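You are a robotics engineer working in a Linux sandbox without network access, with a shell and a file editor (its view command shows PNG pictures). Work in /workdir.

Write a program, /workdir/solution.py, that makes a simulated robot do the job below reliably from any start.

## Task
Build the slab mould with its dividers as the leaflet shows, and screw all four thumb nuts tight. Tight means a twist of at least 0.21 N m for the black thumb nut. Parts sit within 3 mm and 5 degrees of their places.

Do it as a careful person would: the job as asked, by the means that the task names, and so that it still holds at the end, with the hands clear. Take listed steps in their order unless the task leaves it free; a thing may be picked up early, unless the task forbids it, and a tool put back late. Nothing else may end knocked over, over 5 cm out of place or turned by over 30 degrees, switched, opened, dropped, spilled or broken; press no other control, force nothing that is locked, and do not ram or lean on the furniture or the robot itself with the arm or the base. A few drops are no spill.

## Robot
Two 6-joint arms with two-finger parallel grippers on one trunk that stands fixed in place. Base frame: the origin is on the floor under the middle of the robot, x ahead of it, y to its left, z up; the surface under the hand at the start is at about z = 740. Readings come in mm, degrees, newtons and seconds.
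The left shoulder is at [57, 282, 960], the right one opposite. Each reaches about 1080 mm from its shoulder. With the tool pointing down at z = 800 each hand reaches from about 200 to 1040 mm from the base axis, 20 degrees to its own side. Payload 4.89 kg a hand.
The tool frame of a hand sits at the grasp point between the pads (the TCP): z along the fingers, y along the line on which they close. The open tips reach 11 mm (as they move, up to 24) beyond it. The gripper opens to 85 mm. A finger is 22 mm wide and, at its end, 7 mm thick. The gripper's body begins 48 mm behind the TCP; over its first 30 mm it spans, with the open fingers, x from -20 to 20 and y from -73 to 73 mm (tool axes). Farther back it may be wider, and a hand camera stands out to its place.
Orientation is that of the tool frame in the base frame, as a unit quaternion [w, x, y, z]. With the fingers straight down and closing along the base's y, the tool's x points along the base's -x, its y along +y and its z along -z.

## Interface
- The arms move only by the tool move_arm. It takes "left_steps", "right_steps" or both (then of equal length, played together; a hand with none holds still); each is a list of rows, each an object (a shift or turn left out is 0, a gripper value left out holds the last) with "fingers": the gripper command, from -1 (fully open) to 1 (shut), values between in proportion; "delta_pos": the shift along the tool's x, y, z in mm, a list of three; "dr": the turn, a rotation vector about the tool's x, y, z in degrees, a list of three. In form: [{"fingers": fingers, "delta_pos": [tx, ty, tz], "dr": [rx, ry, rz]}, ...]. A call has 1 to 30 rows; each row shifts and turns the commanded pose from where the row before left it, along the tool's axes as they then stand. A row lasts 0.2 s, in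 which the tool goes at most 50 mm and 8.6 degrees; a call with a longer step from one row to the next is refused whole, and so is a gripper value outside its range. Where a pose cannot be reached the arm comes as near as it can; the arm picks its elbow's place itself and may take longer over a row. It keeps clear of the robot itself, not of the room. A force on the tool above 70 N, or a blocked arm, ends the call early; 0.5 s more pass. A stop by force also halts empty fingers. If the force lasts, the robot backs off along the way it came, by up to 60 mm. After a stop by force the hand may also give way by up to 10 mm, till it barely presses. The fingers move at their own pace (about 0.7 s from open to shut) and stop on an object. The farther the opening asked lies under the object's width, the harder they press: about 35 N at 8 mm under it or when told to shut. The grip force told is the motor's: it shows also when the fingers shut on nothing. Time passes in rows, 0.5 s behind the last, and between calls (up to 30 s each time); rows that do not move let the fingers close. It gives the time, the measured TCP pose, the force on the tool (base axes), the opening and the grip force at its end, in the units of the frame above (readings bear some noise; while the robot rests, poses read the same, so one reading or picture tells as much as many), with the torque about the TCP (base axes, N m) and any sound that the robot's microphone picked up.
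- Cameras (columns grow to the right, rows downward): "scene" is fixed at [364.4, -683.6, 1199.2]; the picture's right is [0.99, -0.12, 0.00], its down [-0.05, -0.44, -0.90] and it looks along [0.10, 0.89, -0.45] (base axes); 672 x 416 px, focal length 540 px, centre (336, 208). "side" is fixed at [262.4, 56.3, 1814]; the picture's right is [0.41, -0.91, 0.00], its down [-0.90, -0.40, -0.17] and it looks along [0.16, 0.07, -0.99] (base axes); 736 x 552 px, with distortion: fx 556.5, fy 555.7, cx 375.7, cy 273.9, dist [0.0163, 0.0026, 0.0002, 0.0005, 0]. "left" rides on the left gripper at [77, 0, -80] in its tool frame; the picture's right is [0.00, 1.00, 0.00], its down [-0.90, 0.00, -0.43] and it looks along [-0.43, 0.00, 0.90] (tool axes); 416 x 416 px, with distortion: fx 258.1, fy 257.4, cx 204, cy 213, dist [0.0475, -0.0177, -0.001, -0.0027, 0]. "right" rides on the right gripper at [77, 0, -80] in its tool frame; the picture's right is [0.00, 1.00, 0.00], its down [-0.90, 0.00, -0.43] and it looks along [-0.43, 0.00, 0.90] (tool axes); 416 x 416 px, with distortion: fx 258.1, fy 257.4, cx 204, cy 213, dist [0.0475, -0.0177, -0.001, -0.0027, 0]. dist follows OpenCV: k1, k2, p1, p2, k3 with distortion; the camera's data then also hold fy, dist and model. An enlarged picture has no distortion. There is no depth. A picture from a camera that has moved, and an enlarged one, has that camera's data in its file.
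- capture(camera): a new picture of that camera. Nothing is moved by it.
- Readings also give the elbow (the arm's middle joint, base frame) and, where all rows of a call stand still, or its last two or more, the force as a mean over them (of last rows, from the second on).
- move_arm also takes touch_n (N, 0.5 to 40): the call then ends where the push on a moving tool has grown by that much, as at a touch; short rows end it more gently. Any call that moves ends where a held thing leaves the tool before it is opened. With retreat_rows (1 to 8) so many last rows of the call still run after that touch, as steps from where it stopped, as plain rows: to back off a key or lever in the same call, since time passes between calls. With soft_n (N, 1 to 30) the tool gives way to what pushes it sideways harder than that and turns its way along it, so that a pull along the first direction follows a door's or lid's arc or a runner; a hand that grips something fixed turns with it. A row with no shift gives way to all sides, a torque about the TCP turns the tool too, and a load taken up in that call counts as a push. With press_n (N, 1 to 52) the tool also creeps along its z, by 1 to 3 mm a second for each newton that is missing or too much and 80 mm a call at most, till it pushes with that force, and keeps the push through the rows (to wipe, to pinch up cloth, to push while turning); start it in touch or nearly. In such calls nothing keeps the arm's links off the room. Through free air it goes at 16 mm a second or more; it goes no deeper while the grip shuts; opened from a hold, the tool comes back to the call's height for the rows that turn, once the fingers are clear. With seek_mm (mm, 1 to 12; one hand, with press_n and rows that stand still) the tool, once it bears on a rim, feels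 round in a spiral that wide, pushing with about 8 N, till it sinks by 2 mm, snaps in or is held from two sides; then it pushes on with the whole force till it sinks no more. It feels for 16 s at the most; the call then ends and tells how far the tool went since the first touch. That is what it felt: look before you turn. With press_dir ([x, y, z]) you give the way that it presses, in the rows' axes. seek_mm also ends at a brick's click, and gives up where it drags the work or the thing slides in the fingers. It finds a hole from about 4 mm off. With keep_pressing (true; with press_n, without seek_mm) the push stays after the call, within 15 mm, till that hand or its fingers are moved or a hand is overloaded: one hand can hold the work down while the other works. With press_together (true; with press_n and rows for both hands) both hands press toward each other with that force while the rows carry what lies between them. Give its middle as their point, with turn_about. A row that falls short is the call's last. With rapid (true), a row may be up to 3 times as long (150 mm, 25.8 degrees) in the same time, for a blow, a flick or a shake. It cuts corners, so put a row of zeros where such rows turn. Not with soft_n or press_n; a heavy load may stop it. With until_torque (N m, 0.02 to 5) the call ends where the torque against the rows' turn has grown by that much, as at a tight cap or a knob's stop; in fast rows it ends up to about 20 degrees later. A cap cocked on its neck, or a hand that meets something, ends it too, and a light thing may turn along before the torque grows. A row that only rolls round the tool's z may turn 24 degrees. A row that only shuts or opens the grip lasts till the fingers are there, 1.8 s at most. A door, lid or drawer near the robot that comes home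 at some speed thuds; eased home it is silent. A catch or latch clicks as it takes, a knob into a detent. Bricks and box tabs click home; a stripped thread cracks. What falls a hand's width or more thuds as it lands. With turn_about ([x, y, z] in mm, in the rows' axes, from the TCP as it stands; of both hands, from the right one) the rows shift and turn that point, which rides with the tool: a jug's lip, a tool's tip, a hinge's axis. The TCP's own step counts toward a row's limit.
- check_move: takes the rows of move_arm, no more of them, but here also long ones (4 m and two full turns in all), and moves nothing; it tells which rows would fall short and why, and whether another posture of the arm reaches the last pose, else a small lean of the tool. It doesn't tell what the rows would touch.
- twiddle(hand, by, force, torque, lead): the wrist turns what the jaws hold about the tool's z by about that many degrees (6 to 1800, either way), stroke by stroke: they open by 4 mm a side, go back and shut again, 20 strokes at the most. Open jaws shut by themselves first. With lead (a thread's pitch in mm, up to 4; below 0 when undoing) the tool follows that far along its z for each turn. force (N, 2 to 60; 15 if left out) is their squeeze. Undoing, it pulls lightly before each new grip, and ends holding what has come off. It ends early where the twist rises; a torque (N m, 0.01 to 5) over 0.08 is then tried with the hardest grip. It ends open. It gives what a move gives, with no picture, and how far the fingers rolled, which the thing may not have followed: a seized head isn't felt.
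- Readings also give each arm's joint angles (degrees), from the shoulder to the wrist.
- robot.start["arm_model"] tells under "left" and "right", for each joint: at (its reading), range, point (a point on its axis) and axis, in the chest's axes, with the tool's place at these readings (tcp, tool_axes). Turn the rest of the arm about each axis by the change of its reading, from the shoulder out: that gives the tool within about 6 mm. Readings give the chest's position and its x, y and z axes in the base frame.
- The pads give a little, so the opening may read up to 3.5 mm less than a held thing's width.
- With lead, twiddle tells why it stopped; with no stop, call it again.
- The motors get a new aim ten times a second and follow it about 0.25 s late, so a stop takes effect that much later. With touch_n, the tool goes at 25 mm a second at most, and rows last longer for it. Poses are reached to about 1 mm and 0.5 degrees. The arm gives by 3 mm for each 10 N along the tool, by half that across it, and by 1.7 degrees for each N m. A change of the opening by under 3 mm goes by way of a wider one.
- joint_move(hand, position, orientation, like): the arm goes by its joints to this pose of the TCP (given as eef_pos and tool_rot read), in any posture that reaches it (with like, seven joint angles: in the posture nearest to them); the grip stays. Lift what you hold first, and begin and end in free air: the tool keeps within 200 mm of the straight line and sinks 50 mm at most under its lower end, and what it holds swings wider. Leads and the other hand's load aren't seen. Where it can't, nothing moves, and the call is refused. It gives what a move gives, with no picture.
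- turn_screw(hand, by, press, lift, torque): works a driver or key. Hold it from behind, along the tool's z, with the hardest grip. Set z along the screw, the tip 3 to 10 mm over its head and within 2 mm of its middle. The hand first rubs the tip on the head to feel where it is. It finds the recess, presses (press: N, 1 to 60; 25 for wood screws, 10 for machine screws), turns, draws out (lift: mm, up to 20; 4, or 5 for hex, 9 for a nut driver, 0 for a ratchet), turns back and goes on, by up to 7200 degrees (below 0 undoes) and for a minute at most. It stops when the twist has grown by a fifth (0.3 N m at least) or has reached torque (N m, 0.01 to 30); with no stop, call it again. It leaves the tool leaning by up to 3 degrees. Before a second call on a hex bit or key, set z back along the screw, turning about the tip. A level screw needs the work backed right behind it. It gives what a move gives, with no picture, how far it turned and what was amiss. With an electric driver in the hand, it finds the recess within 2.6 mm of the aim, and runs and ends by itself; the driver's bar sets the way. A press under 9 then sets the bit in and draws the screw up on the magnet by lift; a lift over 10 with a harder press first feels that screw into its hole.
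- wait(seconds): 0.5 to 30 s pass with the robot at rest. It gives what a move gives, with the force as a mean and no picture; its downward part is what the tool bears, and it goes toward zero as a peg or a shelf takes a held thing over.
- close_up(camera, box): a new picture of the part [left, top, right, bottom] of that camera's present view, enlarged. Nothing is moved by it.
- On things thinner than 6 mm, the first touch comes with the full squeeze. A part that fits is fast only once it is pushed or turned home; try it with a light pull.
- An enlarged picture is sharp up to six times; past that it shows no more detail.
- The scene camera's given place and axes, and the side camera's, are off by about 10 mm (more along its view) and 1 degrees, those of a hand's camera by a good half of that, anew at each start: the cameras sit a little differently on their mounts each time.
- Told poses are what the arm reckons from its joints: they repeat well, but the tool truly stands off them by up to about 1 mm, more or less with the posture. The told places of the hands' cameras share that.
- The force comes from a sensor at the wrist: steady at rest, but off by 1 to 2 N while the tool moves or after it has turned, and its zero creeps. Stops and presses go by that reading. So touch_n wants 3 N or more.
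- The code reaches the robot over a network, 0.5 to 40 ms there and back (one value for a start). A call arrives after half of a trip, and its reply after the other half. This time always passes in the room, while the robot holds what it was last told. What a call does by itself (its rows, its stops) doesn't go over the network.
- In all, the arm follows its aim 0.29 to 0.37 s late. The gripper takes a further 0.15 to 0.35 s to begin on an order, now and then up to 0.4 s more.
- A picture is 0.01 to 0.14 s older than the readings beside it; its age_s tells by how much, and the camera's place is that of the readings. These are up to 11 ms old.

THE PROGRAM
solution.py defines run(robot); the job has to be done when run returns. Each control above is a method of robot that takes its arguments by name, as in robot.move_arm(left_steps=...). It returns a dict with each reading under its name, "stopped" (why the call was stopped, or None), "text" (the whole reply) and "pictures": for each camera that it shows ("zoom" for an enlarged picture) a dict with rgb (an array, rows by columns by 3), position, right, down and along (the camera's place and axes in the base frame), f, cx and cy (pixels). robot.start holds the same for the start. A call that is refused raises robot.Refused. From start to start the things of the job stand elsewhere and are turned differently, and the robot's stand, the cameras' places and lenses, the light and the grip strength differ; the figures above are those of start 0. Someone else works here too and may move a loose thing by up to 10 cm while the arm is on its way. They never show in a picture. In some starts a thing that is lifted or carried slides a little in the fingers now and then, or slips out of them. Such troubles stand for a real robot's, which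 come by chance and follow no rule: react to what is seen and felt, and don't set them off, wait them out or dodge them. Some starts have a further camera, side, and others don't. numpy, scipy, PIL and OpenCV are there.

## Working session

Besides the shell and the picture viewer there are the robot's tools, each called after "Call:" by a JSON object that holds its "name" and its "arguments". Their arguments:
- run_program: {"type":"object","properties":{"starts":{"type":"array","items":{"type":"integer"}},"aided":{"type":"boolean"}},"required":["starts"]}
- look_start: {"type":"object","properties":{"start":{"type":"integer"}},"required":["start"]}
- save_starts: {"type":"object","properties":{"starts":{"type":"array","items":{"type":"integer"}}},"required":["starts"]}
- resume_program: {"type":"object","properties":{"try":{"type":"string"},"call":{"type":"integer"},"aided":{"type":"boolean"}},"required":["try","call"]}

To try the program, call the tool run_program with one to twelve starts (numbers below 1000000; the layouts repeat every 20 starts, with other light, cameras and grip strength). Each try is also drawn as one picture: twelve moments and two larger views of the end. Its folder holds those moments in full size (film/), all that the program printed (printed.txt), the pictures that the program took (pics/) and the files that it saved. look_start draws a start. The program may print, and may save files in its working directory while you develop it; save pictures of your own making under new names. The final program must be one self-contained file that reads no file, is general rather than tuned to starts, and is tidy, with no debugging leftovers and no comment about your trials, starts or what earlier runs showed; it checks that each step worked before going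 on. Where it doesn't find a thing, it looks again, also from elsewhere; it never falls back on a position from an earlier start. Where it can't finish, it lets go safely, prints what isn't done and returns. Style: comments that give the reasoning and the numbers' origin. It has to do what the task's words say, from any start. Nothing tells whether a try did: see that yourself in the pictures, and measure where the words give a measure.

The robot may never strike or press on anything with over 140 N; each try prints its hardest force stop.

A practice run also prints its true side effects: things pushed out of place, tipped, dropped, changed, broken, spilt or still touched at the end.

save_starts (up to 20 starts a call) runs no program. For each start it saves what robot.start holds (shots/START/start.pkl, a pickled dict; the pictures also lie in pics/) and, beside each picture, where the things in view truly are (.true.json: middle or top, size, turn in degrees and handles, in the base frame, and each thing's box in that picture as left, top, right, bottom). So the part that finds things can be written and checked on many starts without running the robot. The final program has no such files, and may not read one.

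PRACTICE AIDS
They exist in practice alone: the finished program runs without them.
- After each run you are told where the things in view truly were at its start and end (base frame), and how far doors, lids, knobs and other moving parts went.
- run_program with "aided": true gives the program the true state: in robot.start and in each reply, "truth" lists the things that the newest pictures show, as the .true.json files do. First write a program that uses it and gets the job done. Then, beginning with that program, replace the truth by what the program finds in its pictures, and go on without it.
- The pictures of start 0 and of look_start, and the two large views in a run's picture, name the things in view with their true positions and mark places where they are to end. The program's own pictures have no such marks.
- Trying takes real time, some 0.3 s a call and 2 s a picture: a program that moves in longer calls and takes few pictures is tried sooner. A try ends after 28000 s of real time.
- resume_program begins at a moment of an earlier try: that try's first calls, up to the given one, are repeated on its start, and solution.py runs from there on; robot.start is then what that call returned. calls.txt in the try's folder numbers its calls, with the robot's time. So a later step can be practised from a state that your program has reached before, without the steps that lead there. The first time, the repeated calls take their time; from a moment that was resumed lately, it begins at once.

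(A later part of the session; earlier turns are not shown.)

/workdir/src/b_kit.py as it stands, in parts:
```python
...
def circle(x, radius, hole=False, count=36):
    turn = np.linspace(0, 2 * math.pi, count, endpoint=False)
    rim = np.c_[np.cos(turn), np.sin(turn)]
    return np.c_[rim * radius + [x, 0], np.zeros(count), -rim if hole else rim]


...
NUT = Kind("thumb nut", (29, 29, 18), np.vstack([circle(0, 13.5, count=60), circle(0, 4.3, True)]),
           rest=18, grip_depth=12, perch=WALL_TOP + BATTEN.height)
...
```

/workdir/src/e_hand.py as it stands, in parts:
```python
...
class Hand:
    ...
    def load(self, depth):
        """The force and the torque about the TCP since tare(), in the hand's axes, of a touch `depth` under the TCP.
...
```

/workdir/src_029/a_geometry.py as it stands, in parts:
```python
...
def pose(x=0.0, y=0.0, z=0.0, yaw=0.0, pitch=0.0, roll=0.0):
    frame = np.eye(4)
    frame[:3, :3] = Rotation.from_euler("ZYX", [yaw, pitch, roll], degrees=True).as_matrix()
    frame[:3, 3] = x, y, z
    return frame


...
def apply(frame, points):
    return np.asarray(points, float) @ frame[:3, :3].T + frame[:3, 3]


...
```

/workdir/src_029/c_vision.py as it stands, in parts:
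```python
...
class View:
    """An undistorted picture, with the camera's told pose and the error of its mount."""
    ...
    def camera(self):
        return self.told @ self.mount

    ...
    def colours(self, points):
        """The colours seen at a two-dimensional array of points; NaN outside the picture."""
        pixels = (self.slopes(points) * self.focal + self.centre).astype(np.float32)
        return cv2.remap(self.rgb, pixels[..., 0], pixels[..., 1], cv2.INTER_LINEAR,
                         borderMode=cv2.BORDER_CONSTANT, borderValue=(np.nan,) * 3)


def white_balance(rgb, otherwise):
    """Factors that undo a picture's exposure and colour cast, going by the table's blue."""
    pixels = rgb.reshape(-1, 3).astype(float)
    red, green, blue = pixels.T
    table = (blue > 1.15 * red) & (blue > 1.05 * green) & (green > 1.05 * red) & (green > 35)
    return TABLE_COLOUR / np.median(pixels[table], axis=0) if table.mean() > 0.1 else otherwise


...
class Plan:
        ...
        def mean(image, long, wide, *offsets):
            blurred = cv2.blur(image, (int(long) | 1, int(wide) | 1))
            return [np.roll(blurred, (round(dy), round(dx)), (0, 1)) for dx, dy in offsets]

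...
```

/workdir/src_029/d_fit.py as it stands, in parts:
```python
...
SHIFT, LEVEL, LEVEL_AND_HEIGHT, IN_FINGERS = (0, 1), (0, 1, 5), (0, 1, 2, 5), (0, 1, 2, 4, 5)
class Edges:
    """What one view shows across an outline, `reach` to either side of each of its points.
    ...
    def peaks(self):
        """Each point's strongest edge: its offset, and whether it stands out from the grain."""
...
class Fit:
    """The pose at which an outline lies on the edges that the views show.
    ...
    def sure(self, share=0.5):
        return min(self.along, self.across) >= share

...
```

```bash
cd /workdir && sed -n 720,1013p src/f_job.py; cat dev/harness.py; cat dev/build.sh
```

```text
    def line_up(self, held, seat, goal):
        """Holds the part exactly over its seat, and takes the load there as zero.

        It is clear of the highest ledge even if it has slid down to the fingertips.
        """
        hand, start = held.hand, raised(goal, seat.ledges[0] + held.kind.grip_depth + 3)
        self.move(hand, start)
        hand.tare()
        hand.align(start, held.feet(), 0.35)
        hand.tare()

    def insert(self, held, seat, place):
        """Lowers the part into its seat by feel. True if it seems to have gone all the way."""
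        hand, ledges = held.hand, list(seat.ledges)
        goal = place @ inv(held.in_hand)
        self.line_up(held, seat, goal)
        aim = at_height(goal, hand.aim[2, 3])
        caught_at, caught_end, search, one_sided = math.inf, 0, None, 0.0
        seated = min(SLIDE + 2, ledges[-1] - 3)
        for _ in range(90):
            force, torque = hand.load(held.kind.height - held.in_hand[2, 3])
            height = hand.pose[2, 3] - goal[2, 3]
            note("  down", show(inv(goal) @ hand.pose), np.round(force, 1), np.round(torque, 2))  #DEV
            # A push at one end shows in the torque as well. The readings scatter by 0.5 N, and a
            # batten tips in the fingers at 2.4 N, so a light push of that sort counts if it is read twice.
            before, one_sided = one_sided, (force[2] + 2000 * abs(torque[1]) / held.kind.length) / 2
            push = max(force[2], one_sided)
            caught = push > 2.2 or min(one_sided, before) > 1.2
            if caught and height < seated:
                return True
            if max(np.linalg.norm(force[:2]), abs(torque[2]) / 0.1) > (3.0 if caught else 1.4):
                # It rubs: give way by what the arm's springiness has stored.
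                aim = aim @ pose(*np.clip(0.3 * force[:2], -0.9, 0.9), 0, np.clip(1.7 * torque[2], -0.4, 0.4))
            elif caught and height < min(held.kind.grip_depth, seat.ledges[-1] - 3):
                return True     # past all ledges: it must have slid far down in the fingers
            elif caught:
                end = held.loaded_end(force, torque)
                if height < caught_at - 2.5 or end not in (0, caught_end):
                    caught_at, caught_end, search = height, end, held.search(aim, force, end)
                    note("  search", end)  #DEV
                # It slides on the ledge under a light push, and sinks where it fits.
                z = aim[2, 3] + (push > 4.5)
                if (aim := next(search, None)) is None:
                    return False
                aim = at_height(aim, z)
            elif any(-4 < height - ledge < SLIDE + 6 for ledge in ledges):
                # Near a ledge it goes step by step, since a touch on the move pushes too hard.
                aim = raised(aim, -1 if push > 1.2 else -2)
            else:
                stop = max([ledge + SLIDE + 3 for ledge in ledges if ledge < height] + [-8])
                touched = hand.feel_down(goal[2, 3] + stop, 2.5, 5)
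                aim, height = hand.aim, hand.pose[2, 3] - goal[2, 3]
                if stop < 0 and height < seated:
                    note("  seated", touched, show(inv(goal) @ hand.pose))  #DEV
                    return touched
                if touched:
                    ledges.append(height)
            hand.follow([aim], still=3)
        return False

    def press_home(self, hand, kind, place):
        """Presses on the middle of a part's top with the shut fingers; gives how high that stands over its seat."""
        hand.open_to(0)
        # Turned across the part, the 22 mm wide tips cannot miss even a sheet's edge.
        yaw = yaw_of(hand.aim)
        above = pose(*place[:2, 3], hand.aim[2, 3], yaw - math.copysign(90, yaw - hand.heading(place)))
        hand.go(above)
        hand.feel_down(place[2, 3] + TIP_REACH - 8, 1.5, touch=8)
        high = hand.pose[2, 3] - TIP_REACH - place[2, 3]
        note("  placed", round(high, 2))  #DEV
        hand.go(above, gap=kind.opening)
        if high < SITS_FROM:
            raise Slipped(f"the {kind.name} is not in its seat")
        return high

    def fit_part(self, held, grip, seat, target):
        """Puts the held part into its seat, and makes sure that it sits."""
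        hand, kind, origin, place = held.hand, held.kind, held.origin, self.mould @ target
        for _ in range(2):
            try:
                if not self.insert(held, seat, place):
                    self.lift(held)
                    continue
                self.release(held)
            except Slipped:     # right over its seat, it may well have dropped in
                if apart(hand.pose @ held.in_hand, place) > 4:
                    raise
            high = self.press_home(hand, kind, place)
            if high < SITS_TO:
                return
            held = self.grasp(hand, kind, raised(place, high), grip)
            held.origin = origin
            self.lift(held)
        raise Trouble(f"the {seat.name} does not go in")

    def start_thread(self, hand, seat):
        """Turns a nut that bears on its stud, without letting go, till a light pull shows that the thread has it."""
        touching = hand.aim
        for push in (0.5, 1.5, 2.5):    # mm, of 3 N each
            start = raised(touching, -push)
            turned = start @ pose(z=-THREAD_PITCH * FIRST_TURN / 360, yaw=-FIRST_TURN)
            hand.follow([start] + hand.line(start, turned))
            hand.follow([raised(turned, push + 1)])
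            hand.tare()
            hand.follow([raised(hand.aim, 1.5)], still=3)
            note("  pull", show(inv(touching) @ hand.pose), np.round(hand.load(0)[0], 1))  #DEV
            if hand.load(0)[0][2] < -2.0:
                hand.follow([turned])
                return
            hand.follow(hand.line(hand.aim, touching @ pose(yaw=15)) + hand.line(touching @ pose(yaw=15), touching))
        raise Trouble(f"the thread does not take the {seat.name}")

    def fit_nut(self, held, seat, target):
        """Sets the held nut on its stud and turns it down till it is tight."""
        hand, thread = held.hand, seat.ledges[0] - 1    # the stud's chamfer enters without turning
        goal = self.mould @ target @ inv(held.in_hand)
        try:
            self.line_up(held, seat, goal)
            hand.feel_down(goal[2, 3] + 2, 1.0)
        except Slipped:         # right over its stud, it may well have dropped onto it
            if apart(hand.pose, goal) > 4:
                raise
            high = self.press_home(hand, NUT, self.mould @ target)
            hand.go(at_height(goal, hand.aim[2, 3]), raised(goal, high))
        note("  nut down", show(inv(goal) @ hand.pose))  #DEV
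        if not -3 < hand.pose[2, 3] - goal[2, 3] - thread < SLIDE + 1:
            raise Trouble(f"the {seat.name} does not meet its stud")
        self.start_thread(hand, seat)
        hand.open_to(NUT.opening)
        hand.held, sunk = None, THREAD_PITCH * FIRST_TURN / 360
        for _ in range(7):
            # Each time the hand is wound back, and takes hold at its full depth again.
            hand.go(raised(goal, max(thread - sunk, 0)))
            rolled, tight = hand.twiddle(1800, TIGHT)
            sunk += THREAD_PITCH * rolled / 360
            note("  twiddled", rolled, tight, show(inv(goal) @ hand.pose), "gap", hand.gap)  #DEV
            if hand.gap < NUT.width:
                raise Slipped(f"the {seat.name} has come off its stud")
            if tight and sunk > thread - 2:
                hand.go(raised(hand.aim, NUT.grip_depth + 10), speed=15)
                return
        raise GiveUp(f"the {seat.name} does not run down its thread and come tight")

    # ------------------------------------------------------------------------ the order of work

    def find_way(self, hand, place, seats, skip):
        """(hand, the part's pose as it sees that, way) to one of the seats, trying this hand first; or None."""
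        for hand in (hand, self.other(hand)):
            if not (seats and self.ways(hand, seats[0].kind, place, seats)):
                continue
            if hand is not self.active:     # each hand goes by its own camera
                seen = self.inspect(self.use(hand, place), seats[0].kind, place)
                place = place if seen is None else seen[1]
            if (way := self.choose_way(hand, seats[0].kind, place, seats, skip)) is not None:
                return hand, place, way
        return None

    def make_ready(self, hand, kind, place):
        """Helps a part along that neither hand can take straight to its seat."""
        # A wrist may be unable to turn a wall's grooves inward in one go, or an arm to reach both ends of the way.
        if (found := self.find_way(hand, place, stopovers(kind), 0)) is not None:
            note("== stopover")  #DEV
            hand, place, (grip, _, target) = found
            self.guesses[kind][0] = self.set_down(self.pick(hand, kind, place, grip), self.mould @ target)
        elif kind is BATTEN and self.room(raised(place, TIP_REACH - kind.grip_depth), kind.opening) < 5:
            self.draw_aside(self.use(hand, place), place, math.copysign(22, -apply(inv(place), self.mould[:3, 3])[1]))
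        else:
            self.guesses[kind].pop(0)
            raise Trouble(f"neither hand finds a way to take the {kind.name}")

    def attempt_standing(self, hand, place, seats, skip):
        """Takes a part that stands as it should. Gives the seat that it filled, or None if it only made it ready."""
        kind = seats[0].kind
        if (found := self.find_way(hand, place, seats, skip)) is None:
            return self.make_ready(hand, kind, place)
        hand, place, (grip, seat, target) = found
        note("==", seat.name, hand.side, "t", hand.reply["time"], "grip", show(grip))  #DEV
        self.locate_seat(hand, grip, seat, target)
        held = self.pick(hand, kind, place, grip)
        if kind is NUT:
            self.fit_nut(held, seat, target)
        else:
            self.fit_part(held, grip, seat, target)
        self.guesses[kind].pop(0)
        return seat

    def attempt_fallen(self, hand, place, seats):
        """Takes a part that lies on its side. A wall is stood on the liner; a divider cannot stand but in its seat."""
        kind = seats[0].kind
        if (choice := self.choose_giver(hand, kind.fallen, place)) is None:
            return None
        giver, across = choice
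        note("== fallen", kind.name, giver.side, show(place), show(across))  #DEV
        taker = self.use(self.other(giver))
        if (way := self.choose_way(taker, kind, None, stopovers(kind) or seats)) is None:
            raise Trouble(f"the {taker.side} hand finds no way to a seat for the {kind.name}")
        grip, seat, target = way
        if seat in seats:
            self.locate_seat(taker, grip, seat, target)
        self.come_down(self.use(giver, place), kind.fallen, raised(place @ across, 20))
        held = self.hand_over(self.lift(self.grasp(giver, kind.fallen, place, across)), grip)
        self.guesses[kind.fallen].pop(0)
        if seat not in seats:
            self.guesses_for(kind).insert(0, self.set_down(held, self.mould @ target))
            self.dropped = False
            return None
        self.fit_part(held, grip, seat, target)
        return seat

    def attempt_tumbled(self, hand, kind, place):
        """Takes a nut that lies on its rim or boss up, and stands it on a batten the right way up."""
        grips = [pose(0, 0, TIP_REACH - kind.grip_depth, yaw) for yaw in range(0, 360, 180 if kind is NUT_ON_RIM else 45)]
        for giver, grip in itertools.product((hand, self.other(hand)), sorted(grips, key=lambda g: abs(yaw_of(place @ g)))):
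            goal = place @ grip
            if (giver.stretch(goal) < REACH and giver.can_roll_to(goal) and self.room(goal, kind.opening) > 3
                    and self.can_dip(self.use(giver, place), goal)):
                break
        else:
            self.guesses[NUT].append(self.guesses[NUT].pop(0))
            raise Trouble(f"neither hand finds a way to take the {kind.name}")
        note("== tumbled", kind.name, giver.side, show(place), show(grip))  #DEV
        self.come_down(giver, kind, raised(goal, kind.grip_depth + 12))
        held = self.turn_nut(self.lift(self.grasp(giver, kind, place, grip)))
        if (way := self.choose_way(held.hand, NUT, None, stopovers(NUT))) is None:
            raise Trouble(f"the {held.hand.side} hand finds no place to stand the thumb nut")
        self.guesses[NUT][0] = self.set_down(held, self.mould @ way[2])

    def attempt(self, seats, number):
        # After a few failures another part of the kind gets its turn; that may make room as well.
        if number % 3 == 2 and (guesses := self.guesses.get(seats[0].kind)) and not self.perched(seats[0].kind, guesses[0][:3, 3]):
            guesses.append(guesses.pop(0))
        hand, shape, place = self.find_part(seats)
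        if shape in (NUT_BOSS_UP, NUT_ON_RIM):
            return self.attempt_tumbled(hand, shape, place)
        if shape is not shape.upright:
            return self.attempt_fallen(hand, place, seats)
        # What has failed twice is not tried a third time in the same way.
        return self.attempt_standing(hand, place, seats, skip=number // 2)

    def free_hands(self):
        """Raises empty hands clear, and puts back what a hand still holds."""
        for hand in (self.left, self.right):
            if hand.held is None and hand.aim[2, 3] < self.clear - 2:
                hand.go(at_height(hand.aim, self.clear), speed=20)
        for hand in (self.left, self.right):
            if hand.held is not None:
                self.use(hand, hand.held.origin)
                self.set_down(self.lift(hand.held), hand.held.origin)

    def fill(self, seats):
        for number in range(ATTEMPTS):
            try:
                self.free_hands()
                if (seat := self.attempt(seats, number)) is not None:
                    self.done.append(seat)
                    self.dropped = False
                    return
            except (Trouble, self.robot.Refused) as trouble:
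                print("Trying again:", trouble)
                note("!! failure:", trouble)  #DEV
                if isinstance(trouble, Slipped):
                    self.dropped, self.overview = True, []
        raise GiveUp(f"no {seats[0].kind.name} went in at {ATTEMPTS} attempts")

    def work(self):
        for step in self.steps:
            while seats := [seat for seat in step if seat not in self.done]:
                self.fill(seats)
        self.free_hands()
        self.park(self.active)

    def let_go(self):
        """Ends with empty hands: a part that cannot be put back is lowered till it bears on something."""
        try:
            self.free_hands()
        except (Trouble, self.robot.Refused):
            for hand in (self.left, self.right):
                if hand.held is not None:
                    held, hand.held = hand.held, None
                    hand.feel_down(self.table + TIP_REACH + 2, 3)
                    hand.open_to(held.kind.opening)
                    hand.follow(hand.line(hand.aim, at_height(hand.aim, self.clear), 20))


def run(robot):
    job = Job(robot)
    try:
        job.work()
    except (Trouble, GiveUp, robot.Refused) as reason:
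        print("Stopped:", reason)
    finally:
        job.let_go()
        left_over = [seat.name for seat in job.open_seats()]
        print("Not done: " + ", ".join(left_over) if left_over else "The mould is built and its four nuts are tight.")


# ============ DEV harness: counts calls, saves state, resumes
import pickle, os, traceback, json as _json
class _Counting:
    def __init__(self, robot, n=0):
        self._r, self.n, self.start, self.Refused = robot, n, robot.start, robot.Refused
    def __getattr__(self, name):
        f = getattr(self._r, name)
        def call(**kw):
            self.n += 1
            r = f(**kw)
            if r.get("time", 0) > _CFG.get("cap", 3300): note("TIME CAP"); raise SystemExit
            if _CFG.get("verbose"):
                if name != "close_up": note("   [%d] %s" % (self.n, name), " | ".join(l for l in r["text"].split("\n") if not l.startswith(("left_", "right_", "chest"))), {k: v for k, v in r.items() if not k.startswith(("left_", "right_", "chest", "text", "pictures", "truth"))})
            if "truth" in r and name == "close_up": _watch(r)
            return r
        return call
_known, _last, _job = {}, {}, []
_NAMES = {"long wall": "long mould wall", "short wall": "short mould wall", "batten": "dark batten", "thumb nut": "black thumb nut"}
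def _watch(r):
    job = _job[0]; h = job.active; mine = None
    if h is not None and h.held is not None:
        c = [t for t in r["truth"] if t["name"] == _NAMES.get(h.held.kind.upright.name, h.held.kind.upright.name)]
        c = [t for t in c if np.linalg.norm(np.array(t["centre"]) - h.pose[:3, 3]) < 75]
        if c:
            mine = min(c, key=lambda t: np.linalg.norm(np.array(t["centre"]) - h.pose[:3, 3]))
            l = np.r_[apply(inv(h.pose), mine["centre"]), mine["tilt"]]
            if _last.get("id") != id(h.held) or np.abs(l - _last["l"]).max() > 1.6:
                note("  TRUE in hand" if _last.get("id") != id(h.held) else "!!TRUE slid", np.round(l, 1), "zext", mine["foot_top_z"][1] - mine["foot_top_z"][0], "call", job.robot.n)
                _last.update(id=id(h.held), l=l)
    for t in r["truth"]:
        if t is mine: continue
        k = _known.setdefault(t["name"], [])
        p = np.array(t["centre"])
        if not k or min(np.linalg.norm(p - q) for q in k) > 6:
            inm = job.mould is not None and np.all(np.abs(apply(inv(job.mould), p)[:2]) < (140, 95)) and "base" not in t["name"]
            if job.guesses and not inm and np.linalg.norm(p - h.pose[:3, 3]) > 45 or t["tilt"] > 3:
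                note("!!TRUE new place", t["name"], t["centre"], "yaw", t["yaw"], "tilt", t["tilt"], "call", job.robot.n, "t", h.reply["time"])
            k.append(p)
_BASES = [[525.0, 164.0], [614.0, 119.0], [633.0, 91.0], [533.0, 97.0], [596.0, 69.0], [597.0, 137.0], [535.0, 30.0], [470.0, 131.0], [511.0, 65.0], [560.0, -21.0], [590.0, 181.0], [561.0, 107.0], [558.0, 74.0], [522.0, 97.0], [476.0, 135.0], [466.0, 32.0], [556.0, 24.0], [510.0, 138.0], [481.0, 147.0], [497.0, -2.0]]
def _layout(job): return int(np.argmin(np.linalg.norm(np.array(_BASES) - job.home, axis=1)))
_CFG = _json.load(open("/workdir/dev/cfg.json"))
def _pack(o):
    if isinstance(o, View):
        return ("View", dict(o.__dict__, rgb=o.rgb.astype(np.float16)))
    return o
def _save(job):
    kinds = {k.name: v for k, v in job.guesses.items()}
    hands = {h.side: {k: v for k, v in h.__dict__.items() if k not in ("robot", "reply", "held")} for h in (job.left, job.right)}
    rest = {k: v for k, v in job.__dict__.items() if k not in ("robot", "left", "right", "active", "guesses", "overview", "steps", "done") and not callable(v)}
    rest["done"] = [s.name for s in job.done]
    st = dict(hands=hands, guesses=kinds, overview=[_pack(v)[1] for v in job.overview], rest=rest, active=job.active.side,
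              n=job.robot.n, start={k: job.robot.start[k] for k in ("arm_model", "chest position")},
              lens={s: {k: v for k, v in job.robot.start["pictures"][s].items() if k != "rgb"} for s in ("left", "right")})
    pickle.dump(st, open("state_%d.pkl" % job.robot.n, "wb"))
    _json.dump([float(c) for h in (job.left, job.right) for c in h.pose[:3, 3]], open("state_%d.json" % job.robot.n, "w"))
    note("#### saved at call", job.robot.n, "done", len(job.done), "t", job.active.reply["time"])
def _load(robot):
    import glob
    here = np.r_[robot.start["left_eef_pos"], robot.start["right_eef_pos"]]
    fs = sorted(glob.glob("/workdir/runs/*/state_*.json"), reverse=True)
    path = next(f for f in fs if np.abs(np.array(_json.load(open(f))) - here).max() < 0.45)[:-4] + "pkl"
    note("resuming", path)
    st = pickle.load(open(path, "rb"))
    robot.n = st["n"]
    first = dict(robot.start); first.update(st["start"]); first["pictures"] = st["lens"]
    r = robot._r.wait(seconds=0.5); robot.n += 1
    for k, v in r.items():
        if k != "pictures": first.setdefault(k, v)
    robot.start = first
    job = Job(robot)
    for h in (job.left, job.right):
        h.__dict__.update(st["hands"][h.side])
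    job.__dict__.update(st["rest"]); job.active = getattr(job, st["active"])
    job.done = [s for step in job.steps for s in step if s.name in job.done]
    if job.home is None: job.home = job.mould[:2, 3]
    names = {k.name: k for k in (LONG_WALL, SHORT_WALL, LONG_DIVIDER, SHORT_DIVIDER, BATTEN, NUT)}
    names.update({k.fallen.name: k.fallen for k in list(names.values()) if k.fallen})
    job.guesses = {names[k]: v for k, v in st["guesses"].items()}
    for d in st["overview"]:
        v = View.__new__(View); v.__dict__.update(d); v.rgb = v.rgb.astype(np.float32); job.overview.append(v)
    return job
_attempt = Job.attempt
def _wrapped(self, *a):
    if _CFG.get("save", True) and self.mould is not None: _save(self)
    if len(self.done) >= _CFG.get("stop_after", 99): raise SystemExit
    return _attempt(self, *a)
Job.attempt = _wrapped
_log = []
def note(*w):
    _log.append(" ".join(str(x) for x in w)); open("log.txt", "a").write(_log[-1] + "\n")
def run(robot):
    robot = _Counting(robot)
    try:
        job = _load(robot) if robot.start["time"] > 1 else Job(robot)
        _job.append(job)
        if _CFG.get("skip"): job.steps = [s for s in job.steps if not any(w in s[0].name for w in _CFG["skip"])]
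        if _CFG.get("exec"):
            exec(open(_CFG["exec"]).read(), dict(globals(), job=job, robot=robot))
        else:
            job.work()
            note("ALL DONE", job.active.reply["time"])
    except SystemExit:
        pass
    except Exception:
        note(traceback.format_exc()); print(traceback.format_exc()[-250:])
#!/bin/bash
# dev/build.sh [extra.py]  -> solution.py with DEV lines
cd /workdir; cat src/[a-z]_*.py $1 > solution.py; python3 -m py_compile solution.py && rm -rf __pycache__
```

```bash
cd /workdir && cat dev/t_nuts2.py; cat dev/x_nut3.py; ls runs | tail -12; grep -n "boss\|  nut " runs/032_start*/log.txt | head -40; cat dev/ed.py
```

```text
import glob,re,sys
import numpy as np
num=lambda s:[float(x) for x in re.findall(r'-?\d+\.?\d*(?:e-?\d+)?',s)]
for f in sorted(glob.glob('/workdir/runs/%s/log.txt'%sys.argv[1])):
    for b in re.split(r'\n== ',open(f).read())[1:]:
        L=b.split('\n')
        if 'thumb nut' not in L[0]: continue
        d=[num(l) for l in L if l.startswith('  nut down')]; t=[num(l) for l in L if l.startswith('  twiddled')]
        if d and t and len(d[0])==6:
            g=num(L[0].split('grip')[1]) if 'grip' in L[0] else [0]*6
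            print(f.split('/')[-2][:13].ljust(13),L[0].split(' t ')[0].replace(' thumb nut','').ljust(17),'grip',g[3],'tot',sum(k[0] for k in t),'down',d[0][:3],'1st',t[0][:5])
job.use(job.right); job.use(job.left); job.survey()
_CFG["told"]=False
L=_layout(job)
NUT.perch=0.0
def tumble(seats,boss_up,yaw):
    for n in range(3):
        try:
            hand,shape,place=job.find_part(seats)
            hand,place,(grip,seat,target)=job.find_way(hand,place,seats,0)
            held=job.pick(hand,NUT,place,grip); break
        except Trouble as e:
            note("!! pre",e); job.free_hands()
    side=hand.outward
    knob=pose(job.home[0]+20,np.clip(hand.aim[1,3],-200,280),job.table+210)
    along=knob@pose(roll=-45*side)@pose(z=18.5); across=knob@pose(roll=45*side)@pose(z=16.5,yaw=90*side)
    o=held.origin
    held=job.pass_nut(held,NUT_ON_RIM,along,across)
    if boss_up: held=job.pass_nut(held,NUT_BOSS_UP,across@pose(yaw=180),along)
    job.use(held.hand,o)
    job.guesses[NUT][0]=at_height(job.set_down(held,pose(*o[:2,3],job.table+held.kind.rest,yaw)@pose(yaw=yaw_of(held.in_hand))),job.table+18)
    job.free_hands()
    note("LAID",held.kind.name,show(o))
def stop(*a):
    note("READY TO FIT"); raise Trouble("fake")
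for k,(up,yaw) in enumerate([(L%2==0,20*(L%5)-40),(L%2==1,60-30*(L%5))]):
    tumble(job.steps[5+k],up,yaw)
    for n in range(3):
        try:
            job.free_hands()
            hand,shape,place=job.find_part(job.steps[5+k])
            note("FOUND",shape.name,show(place),"call",robot.n)
            if shape is NUT: break
            job.attempt_tumbled(hand,shape,place)
        except Trouble as e: note("!! failure",e)
    hand,place,(grip,seat,target)=job.find_way(hand,place,job.steps[5+k],0)
    held=job.pick(hand,NUT,place,grip)
    job.set_down(held,pose(*apply(job.mould,[0,40-80*k,18]),yaw_of(held.in_hand)))
    job.guesses[NUT].pop(0); job.free_hands()
    note("CASE DONE",k)
030_start0
030_start1
030_start2
030_start3
030_start4
030_start5
030_start6
030_start8
032_start5
032_start54
032_start6
032_start7
runs/032_start5/log.txt:117:  nut [422.15 -6.72 757.40 | 0.00 0.00 0.00] along 1.00 across 1.00 g -0.01
runs/032_start5/log.txt:118:  boss [422.15 -6.72 757.40 | 0.00 0.00 0.00] along 0.00 across 0.00 g 0.00
runs/032_start5/log.txt:131:  nut [421.52 -10.43 757.40 | 0.00 0.00 0.00] along 0.38 across 0.38 g -0.18
runs/032_start5/log.txt:147:  nut [581.70 4.73 774.40 | 0.00 0.00 0.00] along 0.90 across 0.98 g 0.21
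runs/032_start5/log.txt:148:  boss [581.70 4.73 774.40 | 0.00 0.00 0.00] along 0.00 across 0.00 g 0.00
runs/032_start5/log.txt:159:  nut [364.42 -11.08 757.40 | 0.00 0.00 0.00] along 1.00 across 1.00 g 0.01
runs/032_start5/log.txt:160:  boss [364.42 -11.08 757.40 | 0.00 0.00 0.00] along 0.00 across 0.00 g 0.00
runs/032_start5/log.txt:175:  nut [364.62 -11.89 757.40 | 0.00 0.00 0.00] along 1.00 across 1.00 g -0.27
runs/032_start5/log.txt:176:  boss [365.55 -12.25 757.40 | 0.00 0.00 0.00] along 0.50 across 0.22 g 0.12
runs/032_start54/log.txt:118:  nut [225.14 89.74 758.27 | 0.00 0.00 0.00] along 1.00 across 1.00 g -0.01
runs/032_start54/log.txt:119:  boss [225.14 89.74 758.27 | 0.00 0.00 0.00] along 0.00 across 0.00 g 0.00
runs/032_start54/log.txt:133:  nut [224.64 89.88 758.27 | 0.00 0.00 0.00] along 1.00 across 1.00 g -0.27
runs/032_start54/log.txt:134:  boss [225.55 89.80 758.27 | 0.00 0.00 0.00] along 0.50 across 0.39 g 0.17
runs/032_start6/log.txt:118:  nut [428.35 246.60 757.99 | 0.00 0.00 0.00] along 1.00 across 1.00 g -0.01
runs/032_start6/log.txt:119:  boss [428.35 246.60 757.99 | 0.00 0.00 0.00] along 0.00 across 0.00 g 0.00
runs/032_start6/log.txt:133:  nut [429.45 245.57 757.99 | 0.00 0.00 0.00] along 1.00 across 1.00 g -0.27
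runs/032_start6/log.txt:134:  boss [430.53 245.75 757.99 | 0.00 0.00 0.00] along 0.50 across 0.22 g 0.12
runs/032_start7/log.txt:117:  nut [309.48 72.70 757.79 | 0.00 0.00 0.00] along 1.00 across 1.00 g -0.01
runs/032_start7/log.txt:118:  boss [309.48 72.70 757.79 | 0.00 0.00 0.00] along 0.00 across 0.00 g 0.00
runs/032_start7/log.txt:132:  nut [307.97 78.10 757.79 | 0.00 0.00 0.00] along 0.04 across 0.42 g -0.21
runs/032_start7/log.txt:148:  nut [482.13 1.72 774.79 | 0.00 0.00 0.00] along 0.83 across 0.69 g 0.03
runs/032_start7/log.txt:151:  nut [322.61 -65.49 757.79 | 0.00 0.00 0.00] along 1.00 across 1.00 g -0.01
runs/032_start7/log.txt:152:  boss [322.61 -65.49 757.79 | 0.00 0.00 0.00] along 0.00 across 0.00 g 0.00
runs/032_start7/log.txt:162:  nut [320.75 -123.24 757.79 | 0.00 0.00 0.00] along 1.00 across 1.00 g -0.02
runs/032_start7/log.txt:163:  boss [320.75 -123.24 757.79 | 0.00 0.00 0.00] along 0.00 across 0.00 g 0.00
runs/032_start7/log.txt:177:  nut [319.13 -122.88 757.79 | 0.00 0.00 0.00] along 1.00 across 1.00 g -0.27
runs/032_start7/log.txt:178:  boss [319.95 -123.29 757.79 | 0.00 0.00 0.00] along 0.50 across 0.39 g 0.17
def sub(path, old, new):
    s=open(path).read(); assert s.count(old)==1,(path,old[:50],s.count(old)); open(path,'w').write(s.replace(old,new))
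def between(path,a,b,new):
    s=open(path).read(); i=s.index(a); j=s.index(b,i); open(path,'w').write(s[:i]+new+s[j:])
J='/workdir/src/f_job.py'; H='/workdir/src/e_hand.py'; F='/workdir/src/d_fit.py'; V='/workdir/src/c_vision.py'; K='/workdir/src/b_kit.py'; G='/workdir/src/a_geometry.py'; D='/workdir/dev/harness.py'
```

```bash
cd /workdir && cat runs/032_start6/pics/224_zoom.json; grep "told" runs/032_start6/log.txt | awk 'NR%6==0' | head -30
```

```text
{"position": [417.3, 238.9, 957.8], "right": [0.0049, 1.0, -0.0019], "down": [0.9012, -0.0037, 0.4335], "along": [0.4335, -0.0039, -0.9012], "f": 1544.6, "cx": 201.3, "cy": 918.6, "age_s": 0.049}  told right [514.40 27.90 1076.50 | -7.11 -0.34 0.02] [ 0.56 -0.23  0.85] [0.59 -0.16 0.84 | 0.06 0.01 -0.11] 
  told right [485.80 34.80 950.30 | -7.12 -19.96 0.09] [ 0.37 -0.36  1.06] [0.75 -0.31 0.85 | 0.11 -0.15 -0.05] 
  told right [571.30 44.30 927.40 | 22.69 9.83 -0.02] [ 0.33 -0.27  0.52] [0.11 -0.37 0.55 | 0.08 -0.09 -0.07] 
  told right [541.90 48.00 909.30 | 73.17 -0.02 -0.16] [ 0.14 -0.5   0.18] [-0.44 -0.28 0.18 | 0.09 0.11 -0.13] 
  told right [530.20 11.70 1059.20 | 73.17 0.14 -0.18] [ 0.25 -0.52  0.57] [-0.43 -0.39 0.57 | 0.06 -0.04 -0.09] 
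  told right [599.00 141.80 963.10 | -7.04 13.81 0.07] [ 0.29 -0.43  0.62] [0.18 -0.39 0.68 | 0.06 -0.09 -0.19] 
  told right [535.10 45.80 1058.90 | -87.08 -0.25 0.07] [ 0.54 -0.91  0.61] [0.94 0.50 0.61 | 0.07 -0.06 0.08] 
  told right [537.40 8.20 909.00 | -87.08 -0.25 0.07] [ 0.32 -0.68  0.49] [0.70 0.29 0.48 | 0.05 -0.04 0.08] 
  told left [506.40 28.60 1077.70 | -7.11 0.01 0.23] [-2.54  0.03 -1.79] [-2.53 -0.29 -1.79 | 0.08 -0.10 -0.11] 
  told left [549.60 21.80 888.80 | -7.11 0.01 0.23] [-2.65 -0.24 -1.7 ] [-2.60 -0.57 -1.69 | 0.08 -0.09 -0.09] 
  told left [477.40 29.50 940.40 | -7.22 -20.08 -0.00] [-2.17 -0.04 -2.96] [-3.04 -0.31 -2.04 | 0.14 -0.14 -0.05] 
  told left [562.20 34.60 918.00 | 22.92 10.11 -0.18] [-2.76 -1.65 -1.39] [-2.89 -0.44 -1.93 | 0.02 -0.07 -0.11] 
  told left [534.10 2.30 1048.40 | 72.91 -0.09 -0.07] [-0.64 -3.11 -1.97] [-3.17 -0.30 -1.97 | 0.06 0.07 -0.09] 
  told left [588.00 137.00 955.20 | -7.15 13.93 0.05] [-3.12  0.05 -1.04] [-2.76 -0.34 -1.76 | 0.04 -0.14 -0.10] 
  told left [557.80 -101.30 954.70 | -7.15 13.93 0.05] [-2.92  0.05 -1.15] [-2.55 -0.31 -1.81 | 0.04 -0.14 -0.10] 
  told left [527.80 53.40 1048.40 | -87.25 0.16 0.00] [ 0.22  2.77 -1.77] [-2.76 0.36 -1.78 | 0.12 -0.18 0.11] 
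  told left [530.10 16.90 898.30 | -87.25 0.16 0.00] [ 0.24  2.67 -1.86] [-2.65 0.36 -1.87 | 0.14 -0.19 0.10] 
  told right [458.20 -135.80 1067.50 | 0.20 11.93 -0.32] [ 0.39 -0.23  0.43] [0.29 -0.23 0.50 | 0.03 -0.12 -0.09] 
```

```bash
cd /workdir && cat > dev/t_boss.py <<'EOF'
import glob,json,sys,numpy as np
from PIL import Image
src="".join(open(f).read() for f in sorted(glob.glob('/workdir/src/[a-e]_*.py')))
def note(*a): pass
exec(src)
from multiprocessing import Pool
def one(f):
    p=json.load(open(f))
    if p["f"]<1300 or abs(p["along"][2]+0.903)>0.01 or not 935<p["position"][2]<1050: return None
    p["rgb"]=np.array(Image.open(f[:-5]+".png").convert("RGB"))
    g=white_balance(p["rgb"],np.ones(3))
    v=View(p,np.eye(4),g)
    ray=v.camera[:3,:3]@np.array([(208-p["cx"])/p["f"],(208-p["cy"])/p["f"],1])
    z=v.camera[2,3]-205
    c=v.camera[:3,3]+ray*(z-v.camera[2,3])/ray[2]
    fit=Fit([v],pose(*c),NUT.outline,NUT,(0,1,2),search=5)
    if not fit.sure(0.6): return None
    out=[]
    for r in (8.5,9.0):
        b=Fit([v],fit.pose,circle(0,r),NUT,SHIFT); out+= [round(b.along+b.across,2)]
    _,clear=Edges(v,fit.pose,circle(0,9),NUT,1.5,True).peaks()
    a=np.linspace(0,2*np.pi,48)[:,None]; r=np.arange(6,12.1,0.25)[None]
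    rgb=v.colours(apply(fit.pose,np.stack([r*np.cos(a),r*np.sin(a),0*r*a],-1))).mean(-1)
    rng=(rgb.max(1)-rgb.min(1))/np.median(rgb)
    return f[14:-5],out,round(clear.mean(),2),np.round(np.percentile(rng,[50,75]),2),round(float(np.median(rgb)))
fs=sorted(sum([glob.glob('/workdir/runs/%s/pics/*_zoom.json'%g) for g in sys.argv[1:]],[]))
with Pool(8) as P:
    for r in P.map(one,fs,chunksize=20):
        if r: print(*r)
EOF
nproc; timeout 550 python3 dev/t_boss.py '032*' '029*' '028*' | awk '{print}' | column -t | head -120
```

```text
2bash: column: command not found
Exception ignored on flushing sys.stdout:
BrokenPipeError: [Errno 32] Broken pipe
```

```bash
cd /workdir && sed -i 's/Pool(8)/Pool(2)/' dev/t_boss.py && timeout 550 python3 dev/t_boss.py '032*' '029*' '028*' > view/boss.txt; wc -l view/boss.txt; cat view/boss.txt | head -120
```

```text
102 view/boss.txt
028_start22/pics/1022_zoom [np.float64(0.0), np.float64(0.0)] 0.0 [0.05 0.06] 70
028_start22/pics/1066_zoom [np.float64(0.0), np.float64(0.0)] 0.0 [0.05 0.06] 67
028_start22/pics/1109_zoom [np.float64(0.0), np.float64(0.0)] 0.0 [0.05 0.07] 65
028_start22/pics/979_zoom [np.float64(0.0), np.float64(0.0)] 0.0 [0.05 0.06] 69
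028_start27/pics/1006_zoom [np.float64(0.0), np.float64(0.0)] 0.0 [0.09 0.1 ] 74
028_start27/pics/1050_zoom [np.float64(0.0), np.float64(0.0)] 0.0 [0.09 0.11] 72
028_start27/pics/1094_zoom [np.float64(0.0), np.float64(0.0)] 0.0 [0.1  0.11] 74
028_start27/pics/1139_zoom [np.float64(0.0), np.float64(0.0)] 0.0 [0.1  0.12] 75
028_start27/pics/962_zoom [np.float64(0.0), np.float64(0.0)] 0.0 [0.09 0.1 ] 76
028_start33/pics/1022_zoom [np.float64(0.0), np.float64(0.0)] 0.0 [0.05 0.06] 72
028_start33/pics/1066_zoom [np.float64(0.0), np.float64(0.0)] 0.0 [0.06 0.07] 72
028_start33/pics/1086_zoom [np.float64(0.0), np.float64(0.0)] 0.0 [0.06 0.07] 72
028_start33/pics/1132_zoom [np.float64(0.0), np.float64(0.0)] 0.0 [0.05 0.07] 72
028_start33/pics/1179_zoom [np.float64(0.0), np.float64(0.0)] 0.0 [0.14 0.15] 63
028_start37/pics/1034_zoom [np.float64(0.0), np.float64(0.0)] 0.0 [0.06 0.07] 72
028_start37/pics/1077_zoom [np.float64(0.0), np.float64(0.0)] 0.0 [0.06 0.07] 76
028_start37/pics/945_zoom [np.float64(0.0), np.float64(0.0)] 0.0 [0.06 0.08] 75
028_start37/pics/992_zoom [np.float64(0.0), np.float64(0.0)] 0.0 [0.07 0.09] 79
028_start44/pics/1032_zoom [np.float64(0.0), np.float64(0.0)] 0.0 [0.05 0.06] 72
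028_start44/pics/1078_zoom [np.float64(0.0), np.float64(0.0)] 0.0 [0.05 0.06] 74
028_start44/pics/1120_zoom [np.float64(0.0), np.float64(0.0)] 0.0 [0.04 0.06] 71
028_start44/pics/1164_zoom [np.float64(0.0), np.float64(0.0)] 0.0 [0.04 0.05] 55
028_start46/pics/1026_zoom [np.float64(0.0), np.float64(0.0)] 0.0 [0.05 0.06] 75
028_start46/pics/1069_zoom [np.float64(0.0), np.float64(0.0)] 0.0 [0.05 0.06] 74
028_start46/pics/1089_zoom [np.float64(0.0), np.float64(0.0)] 0.0 [0.05 0.06] 71
028_start46/pics/1134_zoom [np.float64(0.0), np.float64(0.0)] 0.0 [0.05 0.06] 71
028_start46/pics/984_zoom [np.float64(0.0), np.float64(0.0)] 0.0 [0.06 0.07] 72
028_start48/pics/1025_zoom [np.float64(0.0), np.float64(0.0)] 0.0 [0.07 0.08] 68
028_start48/pics/1070_zoom [np.float64(0.0), np.float64(0.0)] 0.0 [0.07 0.08] 73
028_start48/pics/941_zoom [np.float64(0.0), np.float64(0.0)] 0.0 [0.08 0.09] 83
028_start48/pics/985_zoom [np.float64(0.0), np.float64(0.0)] 0.0 [0.07 0.08] 72
028_start54/pics/1361_zoom [np.float64(0.0), np.float64(0.0)] 0.0 [0.09 0.11] 86
028_start54/pics/1401_zoom [np.float64(0.0), np.float64(0.0)] 0.0 [0.1  0.11] 75
028_start54/pics/1441_zoom [np.float64(0.0), np.float64(0.0)] 0.0 [0.09 0.1 ] 71
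028_start54/pics/1483_zoom [np.float64(0.0), np.float64(0.0)] 0.0 [0.1  0.11] 73
028_start58/pics/1033_zoom [np.float64(0.0), np.float64(0.0)] 0.0 [0.05 0.06] 69
028_start58/pics/904_zoom [np.float64(0.0), np.float64(0.0)] 0.0 [0.05 0.06] 82
028_start58/pics/945_zoom [np.float64(0.0), np.float64(0.0)] 0.0 [0.05 0.06] 73
028_start58/pics/988_zoom [np.float64(0.0), np.float64(0.0)] 0.0 [0.05 0.06] 69
029_start30/pics/1016_zoom [np.float64(0.0), np.float64(0.0)] 0.0 [0.05 0.06] 77
029_start30/pics/1061_zoom [np.float64(0.0), np.float64(0.0)] 0.0 [0.05 0.07] 73
029_start30/pics/1099_zoom [np.float64(0.0), np.float64(0.0)] 0.0 [0.05 0.06] 74
029_start30/pics/1147_zoom [np.float64(0.0), np.float64(0.0)] 0.0 [0.05 0.06] 76
029_start39/pics/1014_zoom [np.float64(0.0), np.float64(0.0)] 0.0 [0.05 0.06] 68
029_start39/pics/1055_zoom [np.float64(0.0), np.float64(0.0)] 0.0 [0.05 0.06] 70
029_start39/pics/1099_zoom [np.float64(0.0), np.float64(0.0)] 0.0 [0.04 0.05] 67
029_start39/pics/955_zoom [np.float64(0.0), np.float64(0.0)] 0.0 [0.04 0.05] 78
029_start39/pics/971_zoom [np.float64(0.0), np.float64(0.0)] 0.0 [0.04 0.05] 77
029_start41/pics/1001_zoom [np.float64(0.0), np.float64(0.0)] 0.0 [0.12 0.15] 51
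029_start41/pics/1045_zoom [np.float64(0.0), np.float64(0.0)] 0.0 [0.08 0.09] 73
029_start41/pics/919_zoom [np.float64(0.0), np.float64(0.0)] 0.0 [0.09 0.1 ] 75
029_start41/pics/959_zoom [np.float64(0.0), np.float64(0.0)] 0.0 [0.09 0.1 ] 72
029_start54/pics/1004_zoom [np.float64(0.0), np.float64(0.0)] 0.0 [0.09 0.1 ] 75
029_start54/pics/1047_zoom [np.float64(0.0), np.float64(0.0)] 0.0 [0.1  0.12] 72
029_start54/pics/1093_zoom [np.float64(0.0), np.float64(0.0)] 0.0 [0.09 0.1 ] 74
029_start54/pics/960_zoom [np.float64(0.0), np.float64(0.0)] 0.0 [0.09 0.1 ] 86
029_start60/pics/1019_zoom [np.float64(0.0), np.float64(0.0)] 0.0 [0.18 0.2 ] 55
029_start60/pics/1064_zoom [np.float64(0.0), np.float64(0.0)] 0.0 [0.1  0.12] 79
029_start60/pics/914_zoom [np.float64(0.0), np.float64(0.0)] 0.0 [0.06 0.07] 84
029_start60/pics/955_zoom [np.float64(0.0), np.float64(0.0)] 0.0 [0.06 0.08] 80
029_start60/pics/999_zoom [np.float64(0.0), np.float64(0.0)] 0.0 [0.18 0.2 ] 51
029_start63/pics/1006_zoom [np.float64(0.0), np.float64(0.0)] 0.0 [0.05 0.05] 68
029_start63/pics/1051_zoom [np.float64(0.0), np.float64(0.0)] 0.0 [0.07 0.08] 65
029_start63/pics/920_zoom [np.float64(0.0), np.float64(0.0)] 0.0 [0.04 0.05] 70
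029_start63/pics/963_zoom [np.float64(0.0), np.float64(0.0)] 0.0 [0.05 0.06] 66
029_start65/pics/1016_zoom [np.float64(0.0), np.float64(0.0)] 0.0 [0.05 0.06] 75
029_start65/pics/1058_zoom [np.float64(0.0), np.float64(0.0)] 0.0 [0.08 0.09] 52
029_start65/pics/1078_zoom [np.float64(0.0), np.float64(0.0)] 0.0 [0.07 0.08] 65
029_start65/pics/974_zoom [np.float64(0.0), np.float64(0.0)] 0.0 [0.05 0.06] 75
029_start69/pics/1039_zoom [np.float64(0.0), np.float64(0.0)] 0.0 [0.05 0.06] 70
029_start69/pics/900_zoom [np.float64(0.0), np.float64(0.0)] 0.0 [0.05 0.06] 68
029_start69/pics/947_zoom [np.float64(0.0), np.float64(0.0)] 0.0 [0.05 0.05] 68
029_start69/pics/996_zoom [np.float64(0.0), np.float64(0.0)] 0.0 [0.16 0.17] 64
029_start71/pics/1026_zoom [np.float64(0.0), np.float64(0.0)] 0.0 [0.05 0.06] 67
029_start71/pics/1070_zoom [np.float64(0.0), np.float64(0.0)] 0.0 [0.05 0.06] 63
029_start71/pics/941_zoom [np.float64(0.0), np.float64(0.0)] 0.0 [0.05 0.06] 64
029_start71/pics/983_zoom [np.float64(0.0), np.float64(0.0)] 0.0 [0.05 0.06] 66
029_start72/pics/1036_zoom [np.float64(0.0), np.float64(0.0)] 0.0 [0.04 0.05] 73
029_start72/pics/1082_zoom [np.float64(0.0), np.float64(0.0)] 0.0 [0.04 0.06] 72
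029_start72/pics/1126_zoom [np.float64(0.0), np.float64(0.0)] 0.0 [0.05 0.06] 72
029_start72/pics/990_zoom [np.float64(0.0), np.float64(0.0)] 0.0 [0.05 0.06] 85
029_start75/pics/1106_zoom [np.float64(0.0), np.float64(0.0)] 0.0 [0.09 0.11] 74
029_start75/pics/1151_zoom [np.float64(0.0), np.float64(0.0)] 0.0 [0.09 0.1 ] 80
029_start75/pics/1194_zoom [np.float64(0.0), np.float64(0.0)] 0.0 [0.1  0.11] 71
029_start75/pics/1236_zoom [np.float64(0.0), np.float64(0.0)] 0.0 [0.13 0.15] 56
029_start76/pics/1033_zoom [np.float64(0.0), np.float64(0.0)] 0.0 [0.09 0.11] 73
029_start76/pics/1076_zoom [np.float64(0.0), np.float64(0.0)] 0.0 [0.1  0.12] 71
029_start76/pics/940_zoom [np.float64(0.0), np.float64(0.0)] 0.0 [0.07 0.08] 79
029_start76/pics/988_zoom [np.float64(0.0), np.float64(0.0)] 0.0 [0.07 0.08] 70
032_start5/pics/167_zoom [np.float64(0.0), np.float64(0.0)] 0.0 [0.06 0.07] 70
032_start5/pics/262_zoom [np.float64(0.0), np.float64(0.0)] 0.0 [0.06 0.07] 88
032_start5/pics/287_zoom [np.float64(0.0), np.float64(0.0)] 0.0 [0.06 0.07] 69
032_start5/pics/344_zoom [np.float64(0.67), np.float64(1.17)] 0.58 [0.2  0.51] 68
032_start54/pics/169_zoom [np.float64(0.0), np.float64(0.0)] 0.0 [0.1  0.12] 90
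032_start54/pics/235_zoom [np.float64(0.72), np.float64(1.22)] 0.67 [0.22 0.51] 83
032_start6/pics/169_zoom [np.float64(0.0), np.float64(0.0)] 0.0 [0.05 0.06] 72
032_start6/pics/224_zoom [np.float64(0.67), np.float64(1.22)] 0.61 [0.2  0.53] 68
032_start7/pics/166_zoom [np.float64(0.0), np.float64(0.0)] 0.0 [0.05 0.06] 76
032_start7/pics/257_zoom [np.float64(0.0), np.float64(0.0)] 0.0 [0.07 0.07] 99
032_start7/pics/262_zoom [np.float64(0.0), np.float64(0.0)] 0.0 [0.05 0.06] 75
032_start7/pics/287_zoom [np.float64(0.0), np.float64(0.0)] 0.0 [0.06 0.07] 71
032_start7/pics/337_zoom [np.float64(0.72), np.float64(1.22)] 0.64 [0.23 0.56] 69
```

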